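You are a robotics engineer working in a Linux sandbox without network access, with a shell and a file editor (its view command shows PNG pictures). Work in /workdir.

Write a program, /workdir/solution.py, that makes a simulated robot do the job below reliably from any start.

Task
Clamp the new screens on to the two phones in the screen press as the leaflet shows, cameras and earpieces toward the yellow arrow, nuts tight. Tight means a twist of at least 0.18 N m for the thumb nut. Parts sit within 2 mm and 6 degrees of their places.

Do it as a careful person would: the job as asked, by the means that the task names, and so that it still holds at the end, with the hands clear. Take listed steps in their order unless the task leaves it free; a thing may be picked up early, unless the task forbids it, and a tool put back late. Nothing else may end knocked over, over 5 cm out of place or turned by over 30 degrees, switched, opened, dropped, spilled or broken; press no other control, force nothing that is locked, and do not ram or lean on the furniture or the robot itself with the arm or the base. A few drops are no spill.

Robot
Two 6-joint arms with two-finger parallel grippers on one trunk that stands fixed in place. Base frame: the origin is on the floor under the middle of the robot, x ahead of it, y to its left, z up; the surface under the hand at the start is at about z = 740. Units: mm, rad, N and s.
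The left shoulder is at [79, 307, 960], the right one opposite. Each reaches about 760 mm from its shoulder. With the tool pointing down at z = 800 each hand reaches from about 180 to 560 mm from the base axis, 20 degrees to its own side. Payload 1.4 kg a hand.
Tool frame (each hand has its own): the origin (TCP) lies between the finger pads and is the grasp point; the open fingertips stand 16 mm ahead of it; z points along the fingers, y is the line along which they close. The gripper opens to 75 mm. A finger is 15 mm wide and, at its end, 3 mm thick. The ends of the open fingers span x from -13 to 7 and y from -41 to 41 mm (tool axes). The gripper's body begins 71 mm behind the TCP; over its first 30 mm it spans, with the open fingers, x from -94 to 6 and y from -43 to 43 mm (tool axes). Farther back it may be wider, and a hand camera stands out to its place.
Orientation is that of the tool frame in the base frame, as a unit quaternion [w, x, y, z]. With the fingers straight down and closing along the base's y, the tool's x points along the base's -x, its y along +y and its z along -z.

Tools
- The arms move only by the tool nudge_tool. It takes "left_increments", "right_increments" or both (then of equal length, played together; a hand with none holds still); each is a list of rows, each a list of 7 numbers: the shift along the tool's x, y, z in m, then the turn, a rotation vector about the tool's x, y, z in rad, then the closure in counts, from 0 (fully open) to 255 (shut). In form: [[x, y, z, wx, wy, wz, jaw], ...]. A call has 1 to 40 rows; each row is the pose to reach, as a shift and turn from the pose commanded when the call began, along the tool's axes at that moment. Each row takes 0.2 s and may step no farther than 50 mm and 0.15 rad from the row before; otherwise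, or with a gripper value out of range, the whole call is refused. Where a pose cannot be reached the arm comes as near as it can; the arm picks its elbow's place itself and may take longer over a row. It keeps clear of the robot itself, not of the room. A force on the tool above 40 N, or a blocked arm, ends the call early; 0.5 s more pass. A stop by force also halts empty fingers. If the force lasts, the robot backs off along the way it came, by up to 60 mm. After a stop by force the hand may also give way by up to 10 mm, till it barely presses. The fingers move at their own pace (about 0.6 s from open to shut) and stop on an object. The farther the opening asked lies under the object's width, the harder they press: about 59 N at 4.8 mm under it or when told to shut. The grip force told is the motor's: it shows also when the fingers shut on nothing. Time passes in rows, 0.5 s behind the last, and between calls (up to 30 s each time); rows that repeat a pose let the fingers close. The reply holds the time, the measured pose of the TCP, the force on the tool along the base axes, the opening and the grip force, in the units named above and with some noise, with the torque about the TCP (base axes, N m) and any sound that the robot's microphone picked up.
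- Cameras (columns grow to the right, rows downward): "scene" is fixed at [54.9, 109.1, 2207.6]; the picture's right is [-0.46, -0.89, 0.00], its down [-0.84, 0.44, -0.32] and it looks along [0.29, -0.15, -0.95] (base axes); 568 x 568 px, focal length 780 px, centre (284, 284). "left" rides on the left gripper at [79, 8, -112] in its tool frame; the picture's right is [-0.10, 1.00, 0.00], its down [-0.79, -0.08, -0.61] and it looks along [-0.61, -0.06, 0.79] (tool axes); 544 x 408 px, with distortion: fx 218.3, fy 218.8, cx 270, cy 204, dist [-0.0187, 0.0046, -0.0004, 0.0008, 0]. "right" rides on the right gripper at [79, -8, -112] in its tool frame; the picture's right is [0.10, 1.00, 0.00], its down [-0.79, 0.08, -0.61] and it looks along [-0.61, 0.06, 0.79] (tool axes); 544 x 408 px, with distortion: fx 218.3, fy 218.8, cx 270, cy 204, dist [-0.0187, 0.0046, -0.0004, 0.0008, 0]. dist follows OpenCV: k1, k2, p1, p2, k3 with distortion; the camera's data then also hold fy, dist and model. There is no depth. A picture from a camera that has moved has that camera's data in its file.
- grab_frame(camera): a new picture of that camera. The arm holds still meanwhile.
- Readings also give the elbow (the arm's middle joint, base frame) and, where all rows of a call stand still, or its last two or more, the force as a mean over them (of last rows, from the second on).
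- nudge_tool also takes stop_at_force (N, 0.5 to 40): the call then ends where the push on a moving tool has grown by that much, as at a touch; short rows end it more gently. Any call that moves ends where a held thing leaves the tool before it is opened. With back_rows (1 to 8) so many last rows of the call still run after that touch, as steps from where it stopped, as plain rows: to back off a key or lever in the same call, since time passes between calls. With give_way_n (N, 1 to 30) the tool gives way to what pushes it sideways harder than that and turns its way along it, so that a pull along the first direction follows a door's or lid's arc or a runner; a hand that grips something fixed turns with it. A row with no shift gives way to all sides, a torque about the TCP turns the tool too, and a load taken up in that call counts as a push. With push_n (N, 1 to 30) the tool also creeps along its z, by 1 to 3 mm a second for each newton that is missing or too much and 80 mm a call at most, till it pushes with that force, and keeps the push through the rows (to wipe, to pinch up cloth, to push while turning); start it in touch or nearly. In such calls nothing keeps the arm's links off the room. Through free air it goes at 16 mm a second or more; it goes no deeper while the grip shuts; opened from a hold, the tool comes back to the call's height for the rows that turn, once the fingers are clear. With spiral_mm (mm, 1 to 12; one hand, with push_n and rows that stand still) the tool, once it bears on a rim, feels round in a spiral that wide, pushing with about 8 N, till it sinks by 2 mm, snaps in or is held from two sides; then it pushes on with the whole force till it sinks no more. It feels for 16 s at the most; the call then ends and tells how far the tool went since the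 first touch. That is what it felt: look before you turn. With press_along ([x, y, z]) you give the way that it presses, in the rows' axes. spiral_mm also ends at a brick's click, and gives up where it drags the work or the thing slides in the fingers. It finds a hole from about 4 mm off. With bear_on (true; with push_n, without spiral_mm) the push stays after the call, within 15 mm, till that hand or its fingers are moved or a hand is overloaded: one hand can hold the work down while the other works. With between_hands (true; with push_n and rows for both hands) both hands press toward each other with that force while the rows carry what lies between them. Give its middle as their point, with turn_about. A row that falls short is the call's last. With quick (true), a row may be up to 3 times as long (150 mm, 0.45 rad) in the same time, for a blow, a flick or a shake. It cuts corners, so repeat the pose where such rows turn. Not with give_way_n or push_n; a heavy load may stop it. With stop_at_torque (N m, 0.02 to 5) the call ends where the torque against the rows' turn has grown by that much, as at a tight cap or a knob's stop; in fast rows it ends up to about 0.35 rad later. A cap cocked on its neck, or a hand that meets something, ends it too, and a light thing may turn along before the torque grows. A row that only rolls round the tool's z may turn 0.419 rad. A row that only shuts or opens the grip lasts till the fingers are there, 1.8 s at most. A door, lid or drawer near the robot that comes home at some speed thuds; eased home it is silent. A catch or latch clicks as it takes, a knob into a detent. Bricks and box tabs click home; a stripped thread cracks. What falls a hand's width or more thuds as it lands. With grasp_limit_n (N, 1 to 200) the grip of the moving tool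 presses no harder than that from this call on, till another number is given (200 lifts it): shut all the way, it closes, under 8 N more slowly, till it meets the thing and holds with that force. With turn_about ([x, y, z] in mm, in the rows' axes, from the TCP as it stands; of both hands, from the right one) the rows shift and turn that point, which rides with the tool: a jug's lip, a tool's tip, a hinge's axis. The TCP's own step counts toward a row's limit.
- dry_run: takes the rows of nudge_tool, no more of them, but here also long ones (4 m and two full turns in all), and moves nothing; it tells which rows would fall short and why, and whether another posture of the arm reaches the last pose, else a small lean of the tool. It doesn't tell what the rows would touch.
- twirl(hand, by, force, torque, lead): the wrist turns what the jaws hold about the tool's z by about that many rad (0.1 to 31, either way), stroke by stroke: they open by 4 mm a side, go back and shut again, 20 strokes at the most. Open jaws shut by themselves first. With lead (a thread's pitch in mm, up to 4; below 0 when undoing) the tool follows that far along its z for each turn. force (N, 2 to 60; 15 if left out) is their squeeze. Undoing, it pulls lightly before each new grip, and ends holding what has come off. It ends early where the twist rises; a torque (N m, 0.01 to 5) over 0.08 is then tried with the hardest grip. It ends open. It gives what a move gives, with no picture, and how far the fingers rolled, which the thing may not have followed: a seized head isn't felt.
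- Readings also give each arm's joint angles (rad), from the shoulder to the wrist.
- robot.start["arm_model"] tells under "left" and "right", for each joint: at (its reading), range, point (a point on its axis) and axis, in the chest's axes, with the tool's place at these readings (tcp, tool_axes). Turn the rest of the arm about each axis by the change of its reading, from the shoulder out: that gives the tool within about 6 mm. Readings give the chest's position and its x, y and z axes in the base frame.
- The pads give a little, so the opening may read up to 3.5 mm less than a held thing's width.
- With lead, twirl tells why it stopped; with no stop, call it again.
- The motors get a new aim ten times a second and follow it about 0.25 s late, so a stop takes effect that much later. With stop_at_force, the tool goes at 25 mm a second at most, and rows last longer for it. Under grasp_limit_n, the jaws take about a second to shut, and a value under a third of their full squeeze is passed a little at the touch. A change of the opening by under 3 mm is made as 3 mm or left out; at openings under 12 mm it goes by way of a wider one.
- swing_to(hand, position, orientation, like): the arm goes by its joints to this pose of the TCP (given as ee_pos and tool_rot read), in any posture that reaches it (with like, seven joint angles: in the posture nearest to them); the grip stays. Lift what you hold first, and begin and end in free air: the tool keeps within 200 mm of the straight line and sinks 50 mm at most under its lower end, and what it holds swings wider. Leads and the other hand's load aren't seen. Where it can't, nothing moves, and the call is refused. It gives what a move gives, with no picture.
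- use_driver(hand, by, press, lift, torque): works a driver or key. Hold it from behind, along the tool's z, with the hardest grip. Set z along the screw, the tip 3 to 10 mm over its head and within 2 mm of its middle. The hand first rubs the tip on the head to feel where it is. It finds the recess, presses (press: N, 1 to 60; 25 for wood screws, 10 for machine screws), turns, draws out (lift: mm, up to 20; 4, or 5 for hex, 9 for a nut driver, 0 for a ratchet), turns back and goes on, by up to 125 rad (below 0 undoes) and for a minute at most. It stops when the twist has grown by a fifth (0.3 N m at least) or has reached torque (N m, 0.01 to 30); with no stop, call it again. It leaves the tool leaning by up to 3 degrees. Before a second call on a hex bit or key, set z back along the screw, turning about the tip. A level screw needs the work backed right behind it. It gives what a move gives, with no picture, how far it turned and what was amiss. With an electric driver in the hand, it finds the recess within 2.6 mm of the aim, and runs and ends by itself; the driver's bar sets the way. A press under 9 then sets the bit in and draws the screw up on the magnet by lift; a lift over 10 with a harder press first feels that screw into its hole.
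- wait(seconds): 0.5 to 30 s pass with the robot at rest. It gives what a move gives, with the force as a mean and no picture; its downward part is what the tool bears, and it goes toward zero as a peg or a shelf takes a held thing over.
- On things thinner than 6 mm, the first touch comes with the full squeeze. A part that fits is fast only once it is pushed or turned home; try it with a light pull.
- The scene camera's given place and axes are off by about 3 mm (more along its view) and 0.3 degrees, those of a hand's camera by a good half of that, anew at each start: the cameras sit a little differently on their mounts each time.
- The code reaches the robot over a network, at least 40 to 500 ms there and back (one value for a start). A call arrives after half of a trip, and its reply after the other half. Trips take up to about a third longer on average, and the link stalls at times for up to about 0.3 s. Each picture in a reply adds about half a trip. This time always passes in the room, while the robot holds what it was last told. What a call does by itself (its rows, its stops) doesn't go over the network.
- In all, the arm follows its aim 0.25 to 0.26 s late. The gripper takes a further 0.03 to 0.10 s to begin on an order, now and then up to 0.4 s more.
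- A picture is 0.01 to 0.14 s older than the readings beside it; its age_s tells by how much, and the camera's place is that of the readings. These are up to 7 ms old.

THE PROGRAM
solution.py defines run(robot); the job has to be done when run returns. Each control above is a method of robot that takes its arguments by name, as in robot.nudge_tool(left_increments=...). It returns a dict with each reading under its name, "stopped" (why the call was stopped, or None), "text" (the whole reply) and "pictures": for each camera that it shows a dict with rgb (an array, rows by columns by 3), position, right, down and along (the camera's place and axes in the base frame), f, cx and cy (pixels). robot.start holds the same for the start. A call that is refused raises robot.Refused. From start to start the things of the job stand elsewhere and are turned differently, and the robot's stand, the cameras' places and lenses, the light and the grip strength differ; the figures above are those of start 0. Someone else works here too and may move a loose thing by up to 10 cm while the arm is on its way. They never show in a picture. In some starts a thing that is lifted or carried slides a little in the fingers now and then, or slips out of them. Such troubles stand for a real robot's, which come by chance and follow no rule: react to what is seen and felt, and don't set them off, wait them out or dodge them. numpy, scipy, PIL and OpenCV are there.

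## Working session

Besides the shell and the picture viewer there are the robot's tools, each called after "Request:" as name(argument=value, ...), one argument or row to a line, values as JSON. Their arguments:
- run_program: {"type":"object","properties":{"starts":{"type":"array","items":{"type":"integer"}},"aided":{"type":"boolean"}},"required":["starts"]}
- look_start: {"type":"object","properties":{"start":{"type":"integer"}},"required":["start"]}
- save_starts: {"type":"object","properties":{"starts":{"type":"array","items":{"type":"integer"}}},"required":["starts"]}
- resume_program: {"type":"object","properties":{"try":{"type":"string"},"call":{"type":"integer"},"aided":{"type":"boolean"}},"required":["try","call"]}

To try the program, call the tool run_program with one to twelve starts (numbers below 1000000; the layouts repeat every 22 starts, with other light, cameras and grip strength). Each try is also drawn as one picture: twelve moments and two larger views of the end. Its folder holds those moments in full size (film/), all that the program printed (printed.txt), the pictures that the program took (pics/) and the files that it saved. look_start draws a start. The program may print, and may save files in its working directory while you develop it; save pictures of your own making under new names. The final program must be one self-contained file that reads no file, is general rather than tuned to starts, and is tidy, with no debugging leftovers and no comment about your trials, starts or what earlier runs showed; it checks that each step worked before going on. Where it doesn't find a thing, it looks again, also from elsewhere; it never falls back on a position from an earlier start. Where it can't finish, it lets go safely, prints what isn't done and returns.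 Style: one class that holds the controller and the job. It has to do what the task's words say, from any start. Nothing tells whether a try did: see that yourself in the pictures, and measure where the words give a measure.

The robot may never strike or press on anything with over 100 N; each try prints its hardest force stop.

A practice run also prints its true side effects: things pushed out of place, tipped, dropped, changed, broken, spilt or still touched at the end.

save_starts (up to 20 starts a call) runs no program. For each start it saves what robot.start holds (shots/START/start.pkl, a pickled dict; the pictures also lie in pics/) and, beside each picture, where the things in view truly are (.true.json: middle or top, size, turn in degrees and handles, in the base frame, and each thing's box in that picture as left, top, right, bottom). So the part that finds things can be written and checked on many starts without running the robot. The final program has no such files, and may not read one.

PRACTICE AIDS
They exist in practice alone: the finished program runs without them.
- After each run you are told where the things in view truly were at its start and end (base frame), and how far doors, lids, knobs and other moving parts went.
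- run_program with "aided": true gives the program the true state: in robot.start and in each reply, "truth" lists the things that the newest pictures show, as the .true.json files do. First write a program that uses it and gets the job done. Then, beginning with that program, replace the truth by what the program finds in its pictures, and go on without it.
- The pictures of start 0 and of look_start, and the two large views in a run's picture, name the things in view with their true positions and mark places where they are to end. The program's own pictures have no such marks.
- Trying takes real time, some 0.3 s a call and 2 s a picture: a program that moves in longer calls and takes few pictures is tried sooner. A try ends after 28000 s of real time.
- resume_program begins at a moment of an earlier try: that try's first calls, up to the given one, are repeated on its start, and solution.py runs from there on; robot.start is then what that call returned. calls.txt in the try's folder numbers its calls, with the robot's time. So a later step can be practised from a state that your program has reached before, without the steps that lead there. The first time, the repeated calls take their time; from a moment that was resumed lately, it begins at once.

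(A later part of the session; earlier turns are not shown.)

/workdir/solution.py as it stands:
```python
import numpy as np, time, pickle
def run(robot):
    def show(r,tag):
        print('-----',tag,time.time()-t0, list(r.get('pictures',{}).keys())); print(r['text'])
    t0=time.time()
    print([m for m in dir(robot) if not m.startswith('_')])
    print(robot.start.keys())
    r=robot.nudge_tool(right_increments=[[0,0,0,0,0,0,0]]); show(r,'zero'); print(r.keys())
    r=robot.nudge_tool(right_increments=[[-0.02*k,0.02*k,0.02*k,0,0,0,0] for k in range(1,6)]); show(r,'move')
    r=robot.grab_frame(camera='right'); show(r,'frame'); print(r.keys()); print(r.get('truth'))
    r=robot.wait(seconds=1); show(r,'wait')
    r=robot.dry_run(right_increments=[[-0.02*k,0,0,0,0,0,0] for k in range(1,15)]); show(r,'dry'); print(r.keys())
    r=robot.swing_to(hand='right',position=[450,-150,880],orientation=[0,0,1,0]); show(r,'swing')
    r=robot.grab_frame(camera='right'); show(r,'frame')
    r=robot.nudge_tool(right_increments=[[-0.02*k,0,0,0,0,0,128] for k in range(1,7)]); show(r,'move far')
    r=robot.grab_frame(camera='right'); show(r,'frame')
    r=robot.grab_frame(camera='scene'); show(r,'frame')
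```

```bash
cd /workdir; ls -R runs/004_start0; grep -v '^left\|^chest' runs/004_start0/printed.txt | cut -c1-700 | head -50; cat runs/004_start0/calls.txt | cut -c1-200; cat runs/004_start0/pics/*right.json
```

```text
runs/004_start0:
calls.txt
film
film.png
pics
printed.txt
solution.py

runs/004_start0/film:
00_0s.png
01_0s.png
02_5s.png
03_5s.png
04_5s.png
05_5s.png
06_7s.png
07_7s.png
08_7s.png
09_7s.png
10_7s.png
11_7s.png

runs/004_start0/pics:
000_left.json
000_left.png
000_right.json
000_right.png
000_scene.json
000_scene.png
003_right.json
003_right.png
008_right.json
008_right.png
010_right.json
010_right.png
011_scene.json
011_scene.png
['Refused', 'start']
dict_keys(['stopped', 'text', 'clock', 'left_ee_pos', 'left_tool_rot', 'left_wrist_force', 'left_moment', 'left_gripper_width', 'left_grasp_force', 'left_joint angles', 'left_elbow', 'right_ee_pos', 'right_tool_rot', 'right_wrist_force', 'right_moment', 'right_gripper_width', 'right_grasp_force', 'right_joint angles', 'right_elbow', 'chest position', 'chest axes', 'truth', 'pictures', 'arm_model'])
----- zero 0.29671382904052734 []
clock: 0.8
right_ee_pos: [308.3, -245.8, 1015.8]
right_tool_rot: [0.004, -0.001, 1.0, 0.008]
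right_wrist_force: [0.4, -0.3, 0.4]
right_mean force: [-0.24, -0.18, -0.11]
right_moment: [0.0, 0.01, -0.02]
right_gripper_width: 74.9
right_grasp_force: 0.1
right_joint angles: [0.176, 0.094, 0.0, 1.583, 1.452, 1.557, 0.175]
right_elbow: [104.0, -292.0, 1223.0]
right joints allow a turn about the tool's z of: [1.92, -2.269]
dict_keys(['stopped', 'text', 'clock', 'left_ee_pos', 'left_tool_rot', 'left_wrist_force', 'left_mean force', 'left_moment', 'left_gripper_width', 'left_grasp_force', 'left_joint angles', 'left_elbow', 'right_ee_pos', 'right_tool_rot', 'right_wrist_force', 'right_mean force', 'right_moment', 'right_gripper_width', 'right_grasp_force', 'right_joint angles', 'right_elbow', "right joints allow a turn about the tool's z of", 'chest position', 'chest axes', 'truth', 'pictures'])
----- move 0.916940450668335 []
clock: 2.5
right_ee_pos: [404.9, -146.2, 921.2]
right_tool_rot: [0.002, -0.003, 1.0, 0.009]
right_wrist_force: [-8.1, -2.4, -1.3]
right_moment: [0.0, 0.05, 0.03]
right_gripper_width: 74.9
right_grasp_force: 0.0
right_joint angles: [0.372, 0.579, 0.0, 1.307, 1.244, 1.555, 0.367]
right_elbow: [213.1, -239.9, 1181.1]
right joints allow a turn about the tool's z of: [1.745, -2.443]
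----- frame 1.3392043113708496 ['right']
taken
dict_keys(['stopped', 'text', 'taken', 'truth', 'pictures'])
[{'name': 'screen press', 'centre': [492.0, -148.0, 771.0], 'size': [180.0, 200.0, 63.0], 'yaw': -97.0, 'tilt': 0, 'foot_top_z': [740.0, 803.0]}, {'name': 'blue phone mould', 'centre': [515.0, 20.0, 751.0], 'size': [65.0, 184.0, 21.0], 'yaw': -92.0, 'tilt': 0, 'foot_top_z': [740.0, 761.0]}, {'name': 'screenless blue phone', 'centre': [349.0, 159.0, 754.0], 'size': [56.0, 118.0, 6.0], 'yaw': -87.0, 'tilt': 0, 'foot_top_z': [751.0, 758.0]}, {'name': 'black phone screen', 'centre': [501.0, 168.0, 752.0], 'size': [56.0, 118.0, 3.0], 'yaw': -87.0, 'tilt': 0, 'foot_top_z': [751.0, 754.0]}, {'name': 'pressure pad', 'centre': [340.0, 21.0, 744.0], 'size': [56.0, 118.0, 7.0], 'yaw': -85.0, 'tilt': 0,
----- wait 1.910693883895874 []
clock: 4.3
right_ee_pos: [405.0, -145.9, 921.3]
right_tool_rot: [0.002, -0.003, 1.0, 0.009]
right_wrist_force: [-4.3, -3.1, -0.2]
right_mean force: [-4.9, -2.32, -1.15]
right_moment: [0.01, 0.07, 0.05]
right_gripper_width: 74.9
right_grasp_force: 0.0
right_joint angles: [0.372, 0.579, 0.0, 1.307, 1.244, 1.555, 0.367]
right_elbow: [213.1, -239.9, 1181.1]
----- dry 2.0280563831329346 []
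right hand would fall short: row 4, 5, 6, 7, 8, 9, 10, 11, 12, 13, 14 (row 4: joint 4 at its end (1 is at the shoulder); short by 7.0 mm and 0.0 rad; no clear posture reaches the last pose from here)
dict_keys(['stopped', 'text', 'right hand would fall short', 'truth', 'pictures'])
----- swing 2.445641040802002 []
clock: 5.5
right_ee_pos: [445.7, -147.9, 883.6]
right_tool_rot: [-0.002, 0.0, 1.0, 0.003]
right_wrist_force: [-8.5, -2.4, -1.2]
right_moment: [0.0, 0.01, -0.08]
1 0.8 s nudge_tool
2 2.5 s nudge_tool
3 2.6 s grab_frame
4 4.3 s wait
5 4.5 s dry_run
6 5.5 s swing_to
7 5.6 s grab_frame
8 7.0 s nudge_tool
9 7.1 s grab_frame
10 7.3 s grab_frame
{"position": [228.3, -254.9, 1127.3], "right": [-0.0987, 0.9951, 0.014], "down": [0.7819, 0.0688, 0.6197], "along": [0.6156, 0.072, -0.7848], "f": 218.3, "cx": 270.0, "cy": 204.0, "fy": 218.8, "dist": [-0.0187, 0.0046, -0.0004, 0.0008, 0], "model": "radial", "age_s": 0.042}{"position": [325.6, -155.5, 1033.1], "right": [-0.1021, 0.9946, 0.0174], "down": [0.7847, 0.0698, 0.6158], "along": [0.6113, 0.0765, -0.7877], "f": 218.3, "cx": 270.0, "cy": 204.0, "fy": 218.8, "dist": [-0.0187, 0.0046, -0.0004, 0.0008, 0], "model": "radial", "age_s": 0.041}{"position": [366.9, -155.9, 996.2], "right": [-0.0962, 0.9954, 0.0064], "down": [0.7888, 0.0724, 0.6103], "along": [0.6071, 0.0637, -0.7921], "f": 218.3, "cx": 270.0, "cy": 204.0, "fy": 218.8, "dist": [-0.0187, 0.0046, -0.0004, 0.0008, 0], "model": "radial", "age_s": 0.027}{"position": [426.7, -152.7, 989.2], "right": [-0.0912, 0.9957, 0.0148], "down": [0.7584, 0.0598, 0.649], "along": [0.6454, 0.0704, -0.7607], "f": 218.3, "cx": 270.0, "cy": 204.0, "fy": 218.8, "dist": [-0.0187, 0.0046, -0.0004, 0.0008, 0], "model": "radial", "age_s": 0.04}
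```

View /workdir/runs/004_start0/film.png

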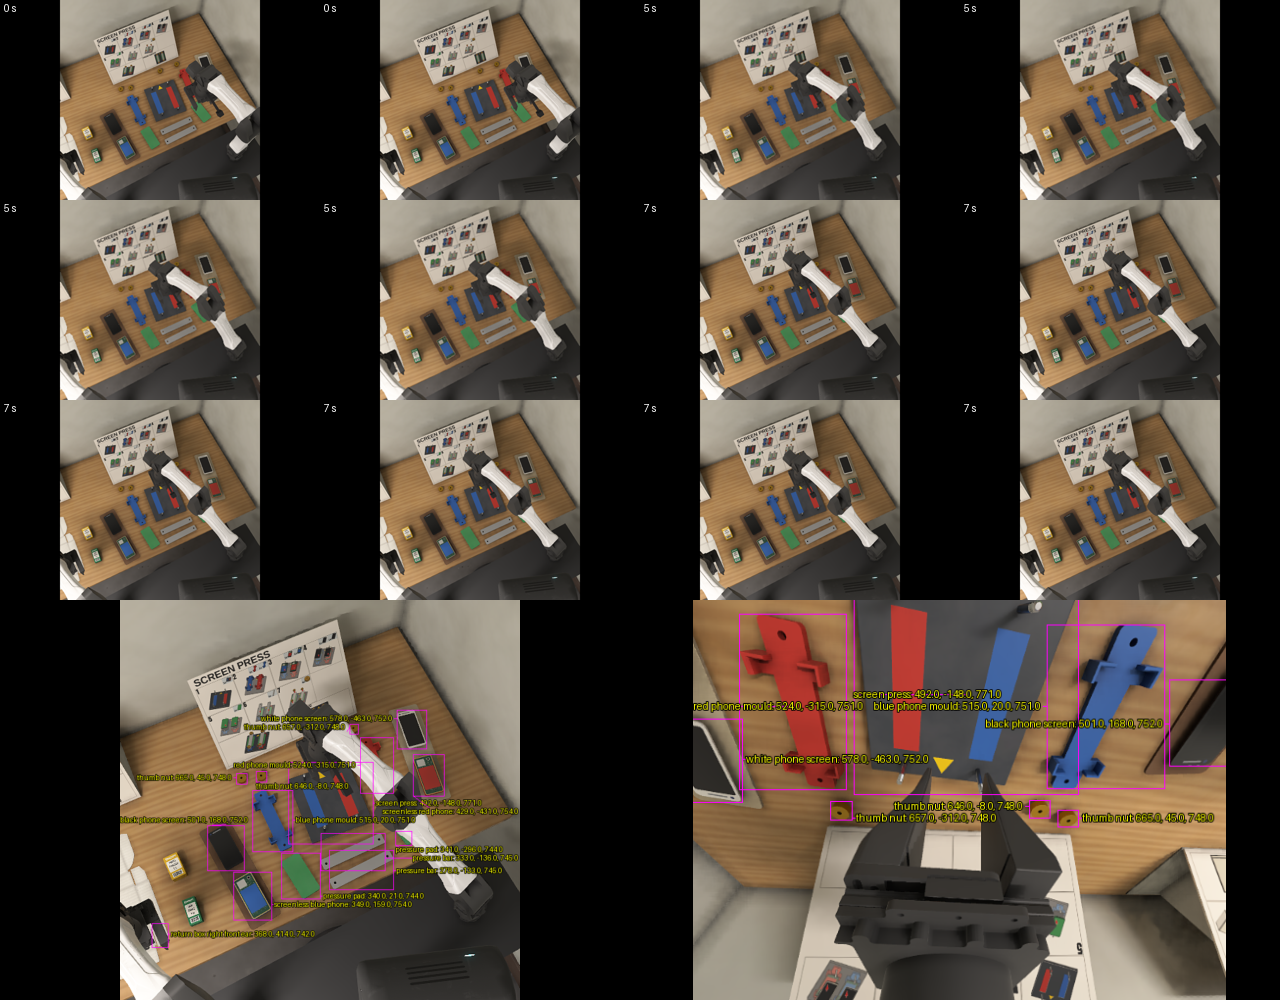

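```bash
cd /workdir; mkdir -p exp; cat > exp/base.py <<'E'
import numpy as np, time, pickle, cv2
from scipy.spatial.transform import Rotation as Rot
def rv(v): return Rot.from_rotvec(v).as_matrix()
def vr(R): return Rot.from_matrix(R).as_rotvec()
def T(R=np.eye(3),p=(0,0,0)):
    M=np.eye(4); M[:3,:3]=R; M[:3,3]=p; return M
inv=np.linalg.inv
def Rx(a): return rv([a,0,0])
def Ry(a): return rv([0,a,0])
def Rz(a): return rv([0,0,a])
D=np.pi/180
BASE={'left':np.array([60,300,960.]),'right':np.array([60,-300,960.])}
R_T=np.array([[0,0,1.],[0,1,0],[-1,0,0]])
def fk(h,q):
    M=T(Rz(q[0]),BASE[h])@T(Ry(q[1]),(20,0,0))@T(Ry(q[2]),(0,0,264))@T(Ry(q[3]),(245,0,60))@T(Rz(q[4]),(74,0,0))@T(Rx(q[5]))@T(R_T,(166.3,0,-44))
    return M
L2=np.hypot(245,60); A2=np.arctan2(60,245)
def ik(h,M):
    W=M[:3,3]-166.3*M[:3,2]-44*M[:3,0]-BASE[h]
    q0=np.arctan2(W[1],W[0]); R=Rz(-q0)@M[:3,:3]; z=R[:,2]
    q4=np.arcsin(z[1]); ph=np.arctan2(-z[2],z[0])
    r=np.hypot(W[0],W[1])-20-74*np.cos(ph); hh=W[2]+74*np.sin(ph)
    d=np.hypot(r,hh); c=(d*d-264**2-L2**2)/(2*264*L2)
    b=np.arccos(np.clip(c,-1,1))
    q1=np.arctan2(r,hh)-np.arctan2(L2*np.sin(b),264+L2*np.cos(b))
    q2=b+A2-np.pi/2; q3=ph-q1-q2
    X=(Ry(ph)@Rz(q4)).T@R@R_T.T
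    return np.array([q0,q1,q2,q3,q4,np.arctan2(X[2,1],X[1,1])]),d
def qread(h,r):
    j=r[h+'_joint angles']; s=1 if h=='right' else -1
    return np.array([s*j[0],j[1],j[3]-np.pi/2,j[4],-s*(j[5]-np.pi/2),s*j[6]])
def ok(h,M,dm=510):
    q,d=ik(h,M)
    return d<dm and abs(q[3])<1.5 and abs(q[4])<1.5 and abs(q[5])<2.0 and q[2]<1.45
def pose(p,yaw=0,lean=0,side=0): return T(Rz(yaw)@Ry(-lean)@Rx(side)@np.diag([-1.,1,-1]),p)
def mread(h,r):
    q=list(r[h+'_tool_rot']); return T(Rot.from_quat(q[1:]+q[:1]).as_matrix(),r[h+'_ee_pos'])
class X:
    def __init__(s,robot):
        s.r=robot; s.last=robot.start; s.cmd={}; s.jaw={'left':0,'right':0}; s.log=[]
        s.truth=robot.start.get('truth')
    def swing(s,h,M):
        q=Rot.from_matrix(M[:3,:3]).as_quat()
        s.last=s.r.swing_to(hand=h,position=M[:3,3].tolist(),orientation=[q[3],q[0],q[1],q[2]]); s.cmd[h]=M
    def rows(s,h,Ms,**k):
        rows=[]
        for M in Ms:
            d=inv(s.cmd[h])@M; rows.append([*(d[:3,3]/1000).tolist(),*vr(d[:3,:3]).tolist(),int(s.jaw[h])])
        s.last=s.r.nudge_tool(**{h+'_increments':rows},**k); s.cmd[h]=Ms[-1]
        if s.last['stopped'] or 'reach' in s.last['text']: print('!!',s.last['stopped'],[l for l in s.last['text'].split('\n') if 'reach' in l])
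        return s.last
    def go(s,h,M,step=30,**k):
        A=s.cmd[h]; w=vr(A[:3,:3].T@M[:3,:3]); d=M[:3,3]-A[:3,3]
        n=int(max(1,np.ceil(np.linalg.norm(d)/step),np.ceil(np.linalg.norm(w)/.12)))
        return s.rows(h,[T(A[:3,:3]@rv(w*i/n),A[:3,3]+d*i/n) for i in range(1,n+1)]+[M],**k)
    def rec(s,h,tag='',pic=True,cam=None):
        p=s.r.grab_frame(camera=cam or h) if pic else None
        s.log.append(dict(h=h,tag=tag,cmd=s.cmd.get(h),r={k:v for k,v in s.last.items() if k not in('pictures','truth')},pic=p['pictures'][cam or h] if pic else None,truth=p.get('truth') if pic else None))
    def save(s): pickle.dump(s.log,open('log.pkl','wb'))
    def thing(s,n,i=0): 
        t=[t for t in s.truth if t['name']==n][i]; return np.array(t['centre']),(t['yaw']+90)*D
E
cat > exp/e1.py <<'E'
def run(robot):
    x=X(robot); h='right'
    print(qread(h,robot.start),ik(h,mread(h,robot.start)),qread('left',robot.start),ik('left',mread('left',robot.start)))
    x.swing('left',pose([250,400,950]))
    x.swing(h,pose([300,-250,950]))
    for n,z in [('screen press',70),('red phone mould',70),('screenless red phone',55),('white phone screen',55),('pressure pad',60),('pressure bar',60),('thumb nut',60)]:
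        c,yaw=x.thing(n,{'pressure pad':1,'pressure bar':1,'thumb nut':3}.get(n,0))
        yaw=(yaw+np.pi/2)%np.pi-np.pi/2
        for dy,lean,dz,dx in [(0,0,0,0),(0,-20,20,20),(0,20,10,0),(0,0,0,50),(80,0,0,0),(80,-20,20,0),(80,25,10,0),(40,0,0,0)]:
            y2=yaw+dy*D*(1 if yaw<.5 else -1)
            M=pose(c+[dx*np.cos(y2),dx*np.sin(y2),z+dz],y2,lean*D)
            if not ok(h,M): print('skip',n,dy,lean); continue
            if np.linalg.norm(M[:2,3]-x.cmd[h][:2,3])>60:
                A=x.cmd[h].copy(); A[2,3]=860; x.go(h,A); A=M.copy(); A[2,3]=860; x.go(h,A)
            x.go(h,M); x.rec(h,n)
    A=x.cmd[h].copy(); A[2,3]=860; x.go(h,A)
    for p,lean in [([520,-190,880],25),([560,-200,900],35),([580,-200,950],40),([580,-260,950],40)]:
        x.go(h,pose(p,-10*D,lean*D)); x.rec(h,'leaf')
    x.save()
E
cat exp/base.py exp/e1.py > solution.py
```

```text
(no output)
```

Request:
run_program(
  starts=[12],
  aided=true,
)

```text
start 12: the program ran to its end; ended at 138 s after 125 calls; force stops 0; side effects: none; picture: runs/005_start12/film.png
truly, at the start (base frame, mm): screen press middle [392.0, -173.0, 772.0], turned -103.0 degrees; blue phone mould middle [459.0, -11.0, 751.0], turned -84.0 degrees; screenless blue phone middle [310.0, 146.0, 755.0], turned -93.0 degrees; black phone screen middle [462.0, 139.0, 753.0], turned -93.0 degrees; pressure pad middle [284.0, 39.0, 744.0], turned 84.0 degrees; pressure bar middle [193.0, -131.0, 745.0], turned -6.0 degrees; red phone mould middle [462.0, -357.0, 751.0], turned 78.0 degrees; screenless red phone middle [285.0, -445.0, 755.0], turned -95.0 degrees; white phone screen middle [436.0, -459.0, 753.0], turned -95.0 degrees; pressure pad middle [238.0, -308.0, 744.0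], turned -100.0 degrees; pressure bar middle [254.0, -149.0, 745.0], turned -9.0 degrees; thumb nut middle [585.0, 91.0, 748.0], turned -99.0 degrees; thumb nut middle [573.0, -149.0, 748.0], turned 171.0 degrees; thumb nut middle [529.0, -211.0, 748.0], turned 148.0 degrees; thumb nut middle [531.0, -270.0, 748.0], turned -103.0 degrees; brown parts mat middle [386.0, 143.0, 746.0], turned -93.0 degrees
truly, at the end (base frame, mm): screen press middle [392.0, -173.0, 772.0], turned -103.0 degrees; blue phone mould middle [459.0, -11.0, 751.0], turned -84.0 degrees; screenless blue phone middle [310.0, 146.0, 755.0], turned -93.0 degrees; black phone screen middle [462.0, 139.0, 753.0], turned -93.0 degrees; pressure pad middle [284.0, 39.0, 744.0], turned 84.0 degrees; pressure bar middle [193.0, -131.0, 745.0], turned -6.0 degrees; red phone mould middle [462.0, -357.0, 751.0], turned 78.0 degrees; screenless red phone middle [285.0, -445.0, 755.0], turned -95.0 degrees; white phone screen middle [436.0, -459.0, 753.0], turned -95.0 degrees; pressure pad middle [238.0, -308.0, 744.0], turned -100.0 degrees; pressure bar middle [254.0, -149.0, 745.0], turned -9.0 degrees; thumb nut middle [585.0, 91.0, 748.0], turned -99.0 degrees; thumb nut middle [573.0, -149.0, 748.0], turned 171.0 degrees; thumb nut middle [529.0, -211.0, 748.0], turned 148.0 degrees; thumb nut middle [531.0, -270.0, 748.0], turned -103.0 degrees; leaflet middle [711.0, -144.0, 873.0], turned -100.0 degrees
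truly, parts that move: return box right front ear turns from 90 (shut) to 0 (open) degrees: 0 at the start, 0 to 0 on the way, 0 at the end
[ 0.028      -0.087       0.24120367  1.408       0.01179633  0.028     ] (array([ 0.02894413, -0.0873752 ,  0.24085657,  1.40897079,  0.01176311,
        0.02899321]), np.float64(365.0064316622044)) [-0.819       0.389      -0.13479633  1.307       0.01420367 -0.813     ] (array([-0.81812525,  0.38855073, -0.13314569,  1.30587419,  0.013016  ,
       -0.81206333]), np.float64(426.48972900627217))
skip red phone mould 0 -20
skip screenless red phone 80 25
skip white phone screen 0 -20
skip thumb nut 0 -20
skip thumb nut 0 0
skip thumb nut 80 -20
```

```bash
cd /workdir; ls runs/005_start12; python3 -c "
import pickle,cv2,numpy as np
L=pickle.load(open('runs/005_start12/log.pkl','rb'))
print([(i,l['tag']) for i,l in enumerate(L)])
def sheet(ix,n):
    g=[L[i]['pic']['rgb'] for i in ix]
    cv2.imwrite(n,np.vstack([np.hstack(g[k:k+3]) for k in range(0,len(g),3)])[:,:,::-1])
sheet([0,1,4,8,9,11,15,16,19],'v/a.png')
sheet([22,26,29,37,45,47,50,52,53],'v/b.png')
"
```

```text
calls.txt
film
film.png
log.pkl
pics
printed.txt
solution.py
[(0, 'screen press'), (1, 'screen press'), (2, 'screen press'), (3, 'screen press'), (4, 'screen press'), (5, 'screen press'), (6, 'screen press'), (7, 'screen press'), (8, 'red phone mould'), (9, 'red phone mould'), (10, 'red phone mould'), (11, 'red phone mould'), (12, 'red phone mould'), (13, 'red phone mould'), (14, 'red phone mould'), (15, 'screenless red phone'), (16, 'screenless red phone'), (17, 'screenless red phone'), (18, 'screenless red phone'), (19, 'screenless red phone'), (20, 'screenless red phone'), (21, 'screenless red phone'), (22, 'white phone screen'), (23, 'white phone screen'), (24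, 'white phone screen'), (25, 'white phone screen'), (26, 'white phone screen'), (27, 'white phone screen'), (28, 'white phone screen'), (29, 'pressure pad'), (30, 'pressure pad'), (31, 'pressure pad'), (32, 'pressure pad'), (33, 'pressure pad'), (34, 'pressure pad'), (35, 'pressure pad'), (36, 'pressure pad'), (37, 'pressure bar'), (38, 'pressure bar'), (39, 'pressure bar'), (40, 'pressure bar'), (41, 'pressure bar'), (42, 'pressure bar'), (43, 'pressure bar'), (44, 'pressure bar'), (45, 'thumb nut'), (46, 'thumb nut'), (47, 'thumb nut'), (48, 'thumb nut'), (49, 'thumb nut'), (50, 'leaf'), (51, 'leaf'), (52, 'leaf'), (53, 'leaf')]
```

View /workdir/v/a.png

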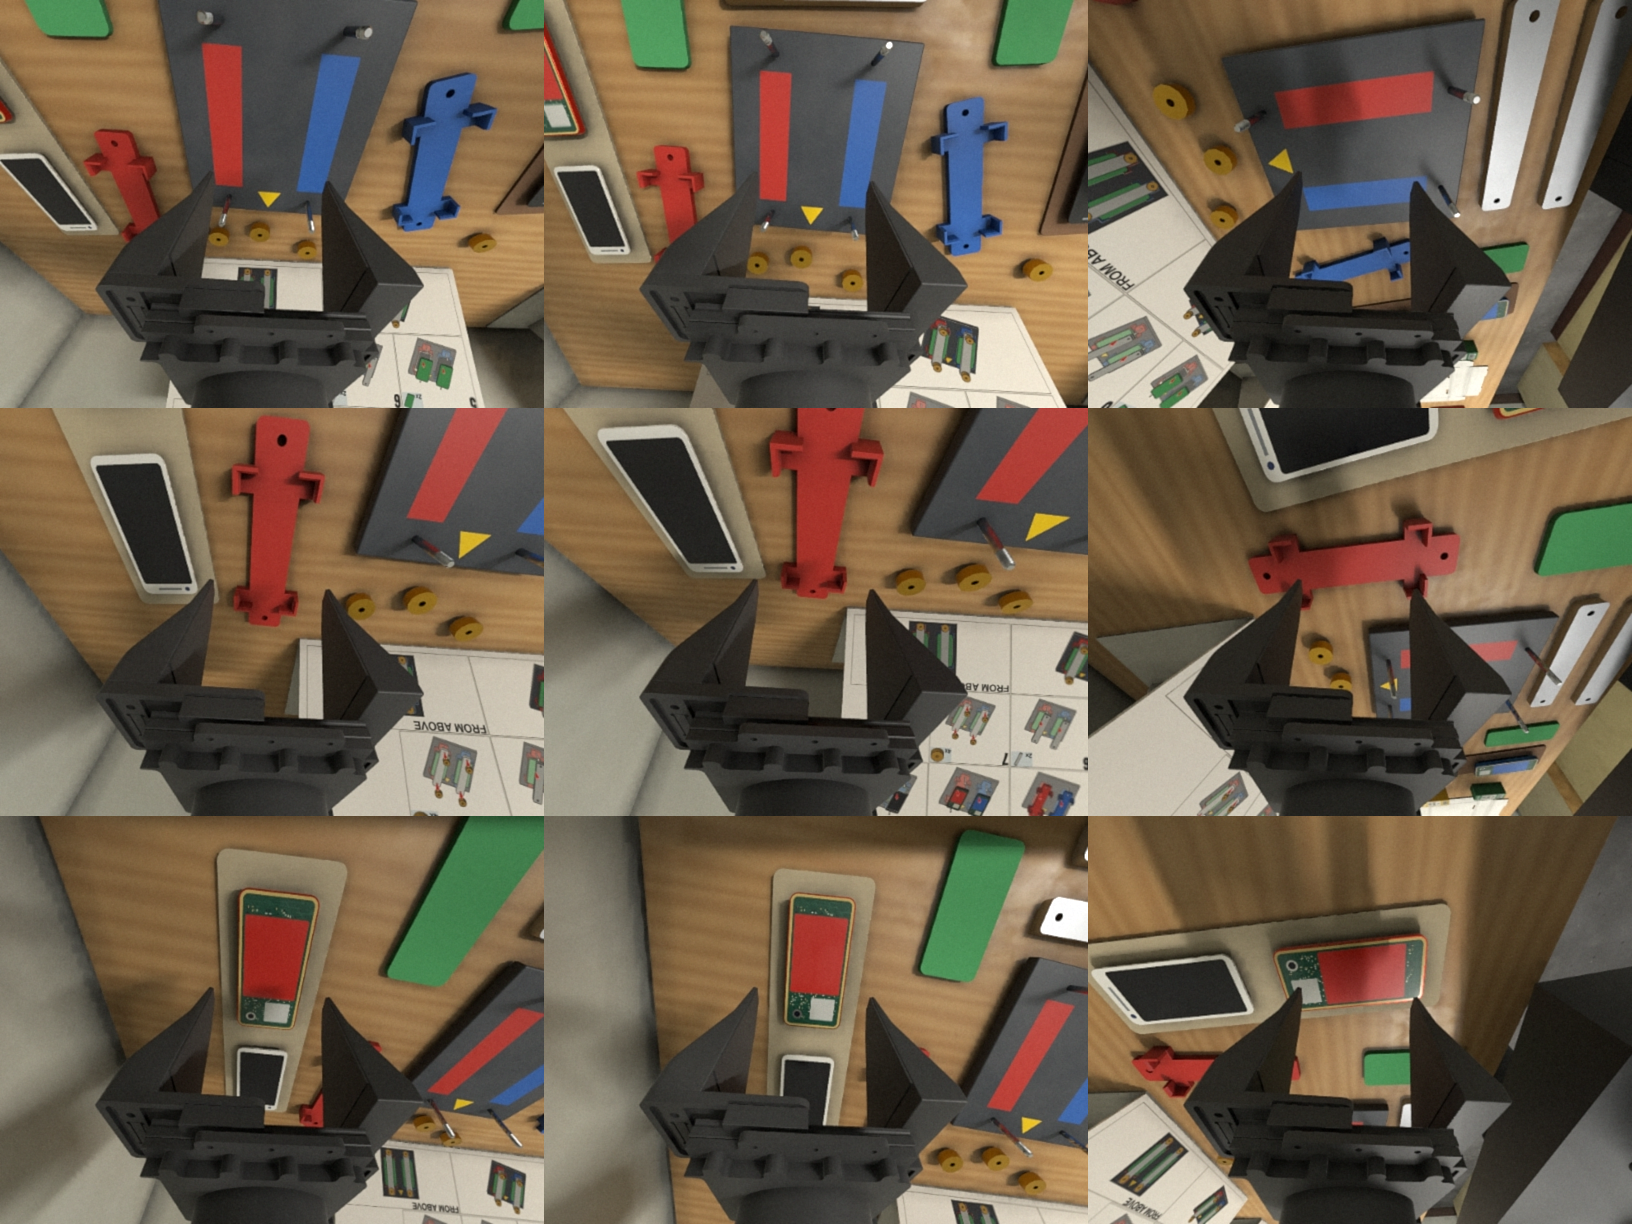

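View /workdir/v/b.png

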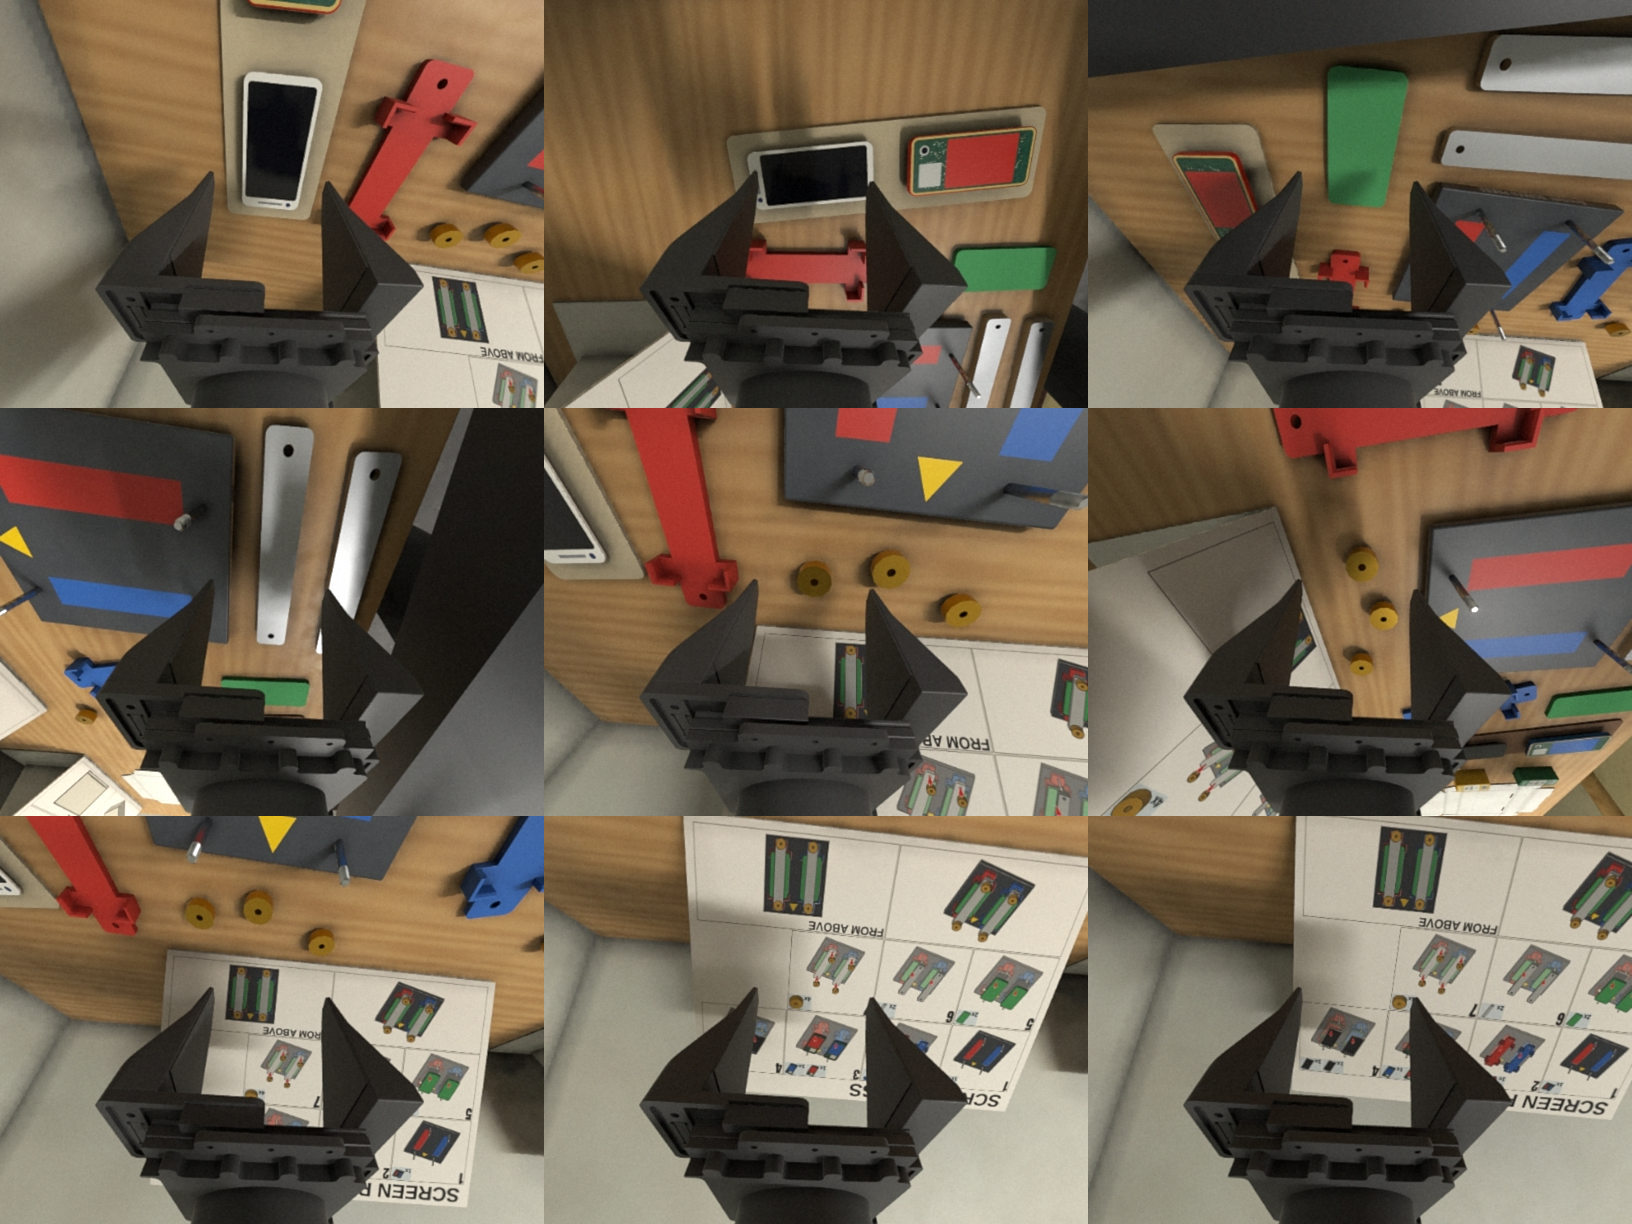

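```bash
cd /workdir; python3 -c "
import pickle,cv2,numpy as np
L=pickle.load(open('runs/005_start12/log.pkl','rb'))
def crop(i,x,y,r=40,rot=False):
    im=L[i]['pic']['rgb'] if isinstance(i,int) else i
    c=cv2.getRectSubPix(im,(2*r,2*r),(x-.5,y-.5))
    if rot: c=c[::-1,::-1]
    return cv2.resize(c,(480,480),interpolation=cv2.INTER_CUBIC)
s=pickle.load(open('shots/12/start.pkl','rb'))['pictures']['scene']['rgb']
g=[crop(53,250,222,45,True),crop(s,75,160,50),crop(45,500,90,45),crop(45,330,120,70),crop(9,282,50,62),crop(47,430,30),crop(50,195,30,30),crop(47,255,50,30),crop(9,450,135,35)]
cv2.imwrite('v/a.png',np.vstack([np.hstack(g[k:k+3]) for k in range(0,len(g),3)])[:,:,::-1])
"
```

```text
(no output)
```

View /workdir/v/a.png

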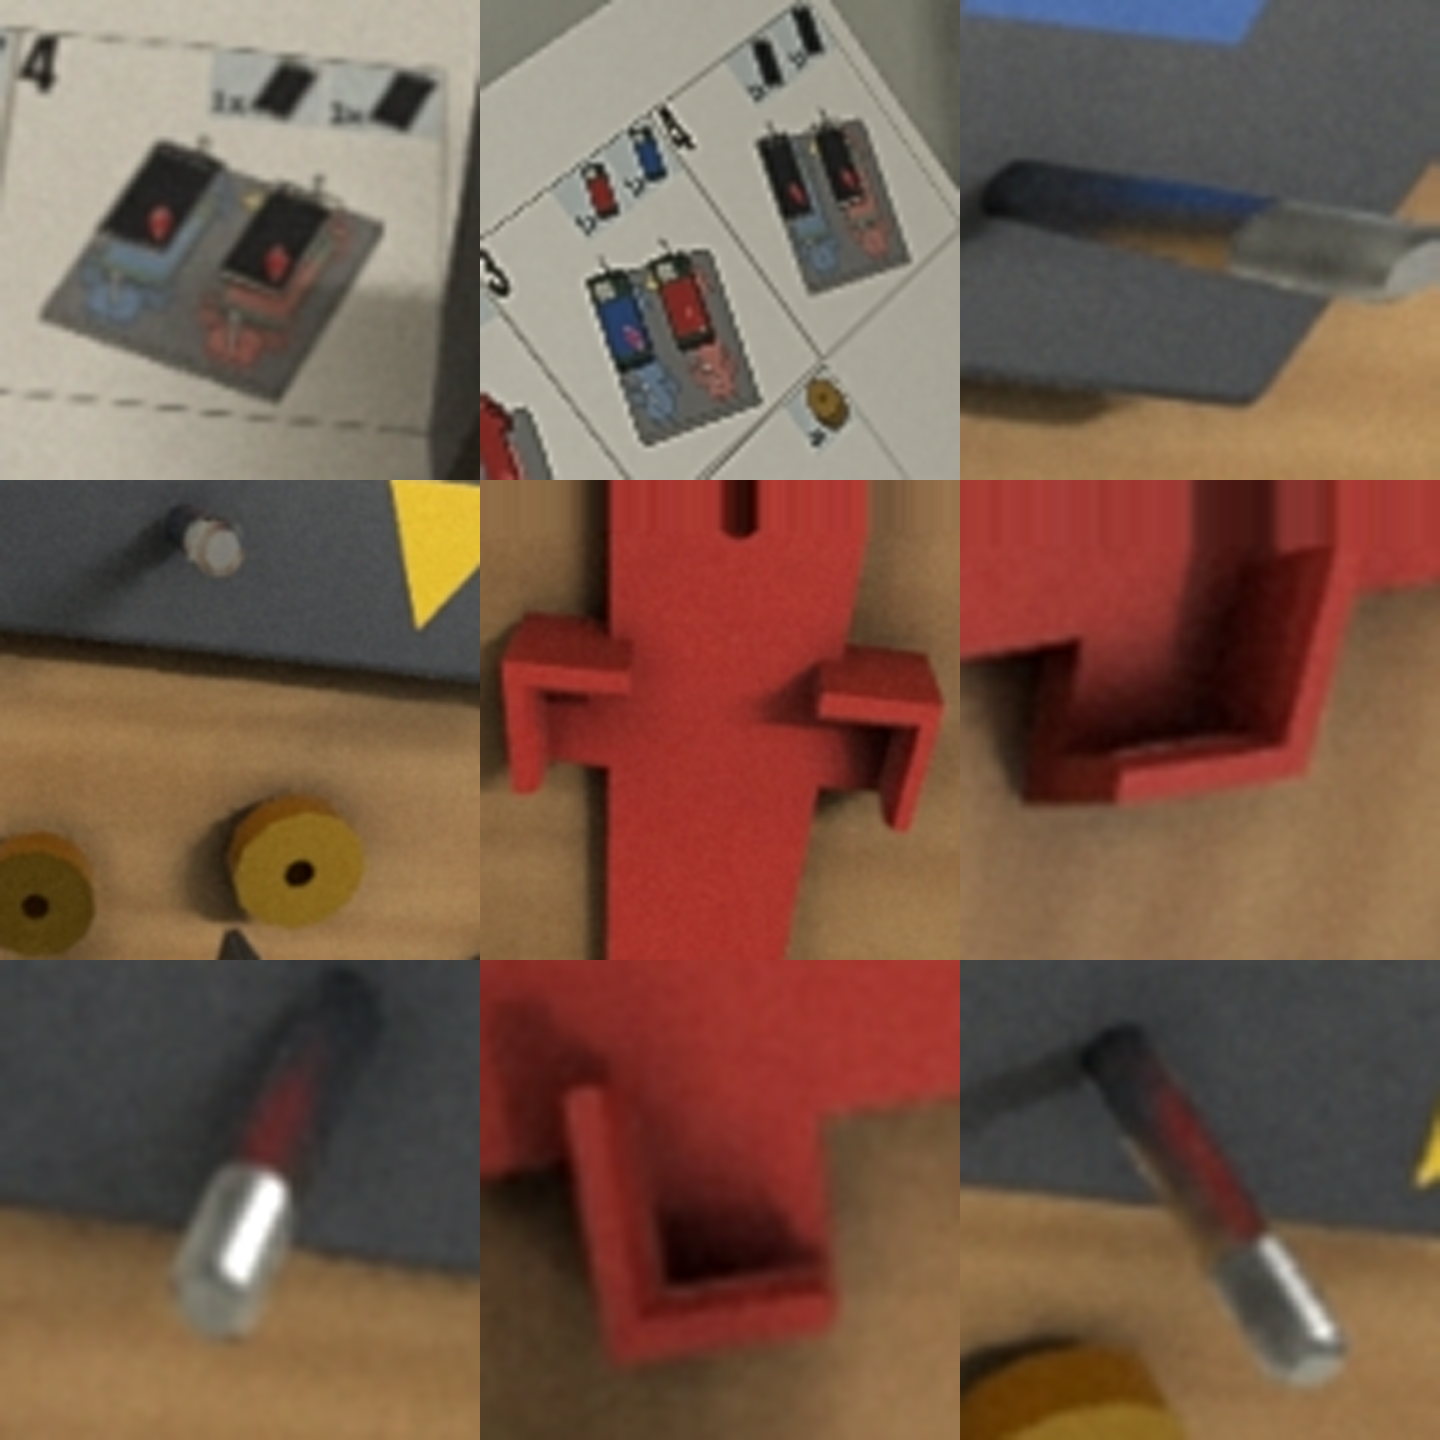

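```bash
cd /workdir; cat > exp/vis0.py <<'E'
import sys; sys.path.insert(0,'/workdir/exp')
from base import *
import json
np.set_printoptions(precision=2,suppress=True,linewidth=170)
def campose(p):
    R=np.array([p['right'],p['down'],p['along']]).T; U,_,V=np.linalg.svd(R); return T(U@V,p['position'])
def proj(p,Pc,off=0.):
    x=Pc[...,0]/Pc[...,2]; y=Pc[...,1]/Pc[...,2]
    if p.get('dist') is not None:
        k1,k2,p1,p2,k3=p['dist']; r=x*x+y*y; g=1+r*(k1+r*(k2+r*k3))
        x,y=x*g+2*p1*x*y+p2*(r+2*x*x),y*g+p1*(r+2*y*y)+2*p2*x*y
    return np.stack([p['f']*x+p['cx']+off,p.get('fy',p['f'])*y+p['cy']+off],-1)
def ap(M,P): return np.asarray(P)@M[:3,:3].T+M[:3,3]
def rect(p,Mco,hx,hy,z,s=4):
    X,Y=np.meshgrid(np.arange(-hx,hx,1/s),-np.arange(-hy,hy,1/s))
    uv=proj(p,ap(Mco,np.stack([X,Y,0*X+z],-1))).astype(np.float32)
    return cv2.remap(p['rgb'],uv[...,0],uv[...,1],cv2.INTER_CUBIC)
def grid(im,hx,hy,s,step=10):
    o=im.copy()
    for x in np.arange(-(hx//step)*step,hx,step):
        for y in np.arange(-(hy//step)*step,hy,step):
            cv2.circle(o,(int(round((x+hx)*s)),int(round((hy-y)*s))),2 if (x%50==0 and y%50==0) else 1,(255,255,255) if x and y else (255,0,255),-1)
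    return o
def truth(i): return json.load(open(f'/workdir/shots/{i}/pics/000_scene.true.json'))['things']
def start(i): return pickle.load(open(f'/workdir/shots/{i}/start.pkl','rb'))
def tpose(t): return T(Rz((t['yaw']+90)*D),[*t['centre'][:2],t['foot_top_z'][0]])
E
python3 -c "
from exp.vis0 import *
p=start(11)['pictures']['scene']; t=truth(11)
a=grid(rect(p,inv(campose(p))@tpose(t[0]),110,100,12),110,100,4)
p=start(4)['pictures']['scene']; t=truth(4)
b=grid(rect(p,inv(campose(p))@tpose(t[1]),110,50,8),110,50,4)
c=grid(rect(p,inv(campose(p))@tpose(t[2]),110,50,6),110,50,4)
cv2.imwrite('v/a.png',np.hstack([a,np.vstack([b,c])])[:,:,::-1])
for i in range(22):
    t=truth(i); print(i,[(x['foot_top_z'],x['centre'][2]) for x in t[:6]+t[11:12]], t[-1].get('size'),t[-1].get('foot_top_z'))
" | sed 's/\.0//g'
```

```text
0 [([740, 803], 771), ([740, 761], 751), ([751, 758], 754), ([751, 754], 752), ([740, 747], 744), ([740, 750], 745), ([740, 756], 748)] None None
1 [([742, 805], 773), ([742, 763], 753), ([753, 760], 756), ([753, 756], 754), ([742, 749], 746), ([742, 752], 747), ([742, 758], 750)] [90, 310, 11] [742, 753]
2 [([735, 797], 766), ([735, 756], 745), ([746, 752], 749), ([746, 748], 747), ([735, 742], 738), ([735, 745], 740), ([735, 751], 743)] [90, 310, 11] [735, 746]
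3 [([746, 809], 778), ([746, 767], 757), ([757, 764], 761), ([757, 760], 759), ([746, 754], 750), ([746, 756], 751), ([746, 762], 754)] [90, 310, 11] [746, 757]
4 [([733, 796], 764), ([733, 754], 744), ([744, 751], 747), ([744, 747], 745), ([733, 740], 737), ([733, 743], 738), ([733, 749], 741)] None None
5 [([749, 812], 781), ([749, 770], 760), ([760, 767], 764), ([760, 763], 762), ([749, 757], 753), ([749, 759], 754), ([749, 765], 757)] [90, 310, 11] [749, 760]
6 [([734, 797], 765), ([734, 755], 745), ([745, 752], 748), ([745, 748], 746), ([734, 741], 738), ([734, 744], 739), ([734, 750], 742)] [90, 310, 11] [734, 745]
7 [([739, 802], 771), ([739, 760], 750), ([750, 757], 754), ([750, 753], 752), ([739, 747], 743), ([739, 749], 744), ([739, 755], 747)] [34, 70, 24] [739, 763]
8 [([745, 807], 776), ([745, 766], 755), ([756, 762], 759), ([756, 758], 757), ([745, 752], 748), ([745, 755], 750), ([745, 761], 753)] [34, 70, 24] [745, 769]
9 [([733, 795], 764), ([733, 754], 743), ([744, 750], 747), ([744, 746], 745), ([733, 740], 736), ([733, 743], 738), ([733, 749], 741)] [34, 70, 24] [733, 757]
10 [([733, 796], 764), ([733, 754], 743), ([744, 750], 747), ([744, 747], 745), ([733, 740], 736), ([733, 743], 738), ([733, 749], 741)] None None
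11 [([740, 803], 771), ([740, 761], 750), ([751, 757], 754), ([751, 754], 752), ([740, 747], 743), ([740, 750], 745), ([740, 756], 748)] [34, 70, 24] [740, 764]
12 [([740, 803], 772), ([740, 761], 751), ([751, 758], 755), ([751, 754], 753), ([740, 748], 744), ([740, 750], 745), ([740, 756], 748)] [90, 310, 11] [740, 751]
13 [([744, 806], 775), ([744, 765], 754), ([755, 761], 758), ([755, 757], 756), ([744, 751], 747), ([744, 754], 749), ([744, 760], 752)] [34, 70, 24] [744, 768]
14 [([738, 801], 770), ([738, 759], 749), ([749, 756], 753), ([749, 752], 751), ([738, 745], 742), ([738, 748], 743), ([738, 754], 746)] None None
15 [([746, 808], 777), ([746, 767], 756), ([757, 763], 760), ([757, 759], 758), ([746, 753], 749), ([746, 756], 751), ([746, 762], 754)] [90, 310, 11] [746, 757]
16 [([737, 800], 769), ([737, 758], 748), ([748, 755], 752), ([748, 751], 750), ([737, 745], 741), ([737, 747], 742), ([737, 753], 745)] [90, 310, 11] [737, 748]
17 [([737, 800], 768), ([737, 758], 748), ([748, 755], 751), ([748, 751], 749), ([737, 744], 741), ([737, 747], 742), ([737, 753], 745)] [90, 310, 11] [737, 748]
18 [([743, 806], 774), ([743, 764], 754), ([754, 761], 757), ([754, 757], 755), ([743, 750], 747), ([743, 753], 748), ([743, 759], 751)] [90, 310, 11] [743, 754]
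19 [([742, 805], 773), ([742, 763], 752), ([753, 759], 756), ([753, 756], 754), ([742, 749], 745), ([742, 752], 747), ([742, 758], 750)] [90, 310, 11] [742, 753]
20 [([743, 805], 774), ([743, 764], 753), ([754, 760], 757), ([754, 756], 755), ([743, 750], 746), ([743, 753], 748), ([743, 759], 751)] [90, 310, 11] [743, 754]
21 [([738, 801], 770), ([738, 759], 749), ([749, 756], 753), ([749, 752], 751), ([738, 745], 742), ([738, 748], 743), ([738, 754], 746)] [34, 70, 24] [738, 762]
```

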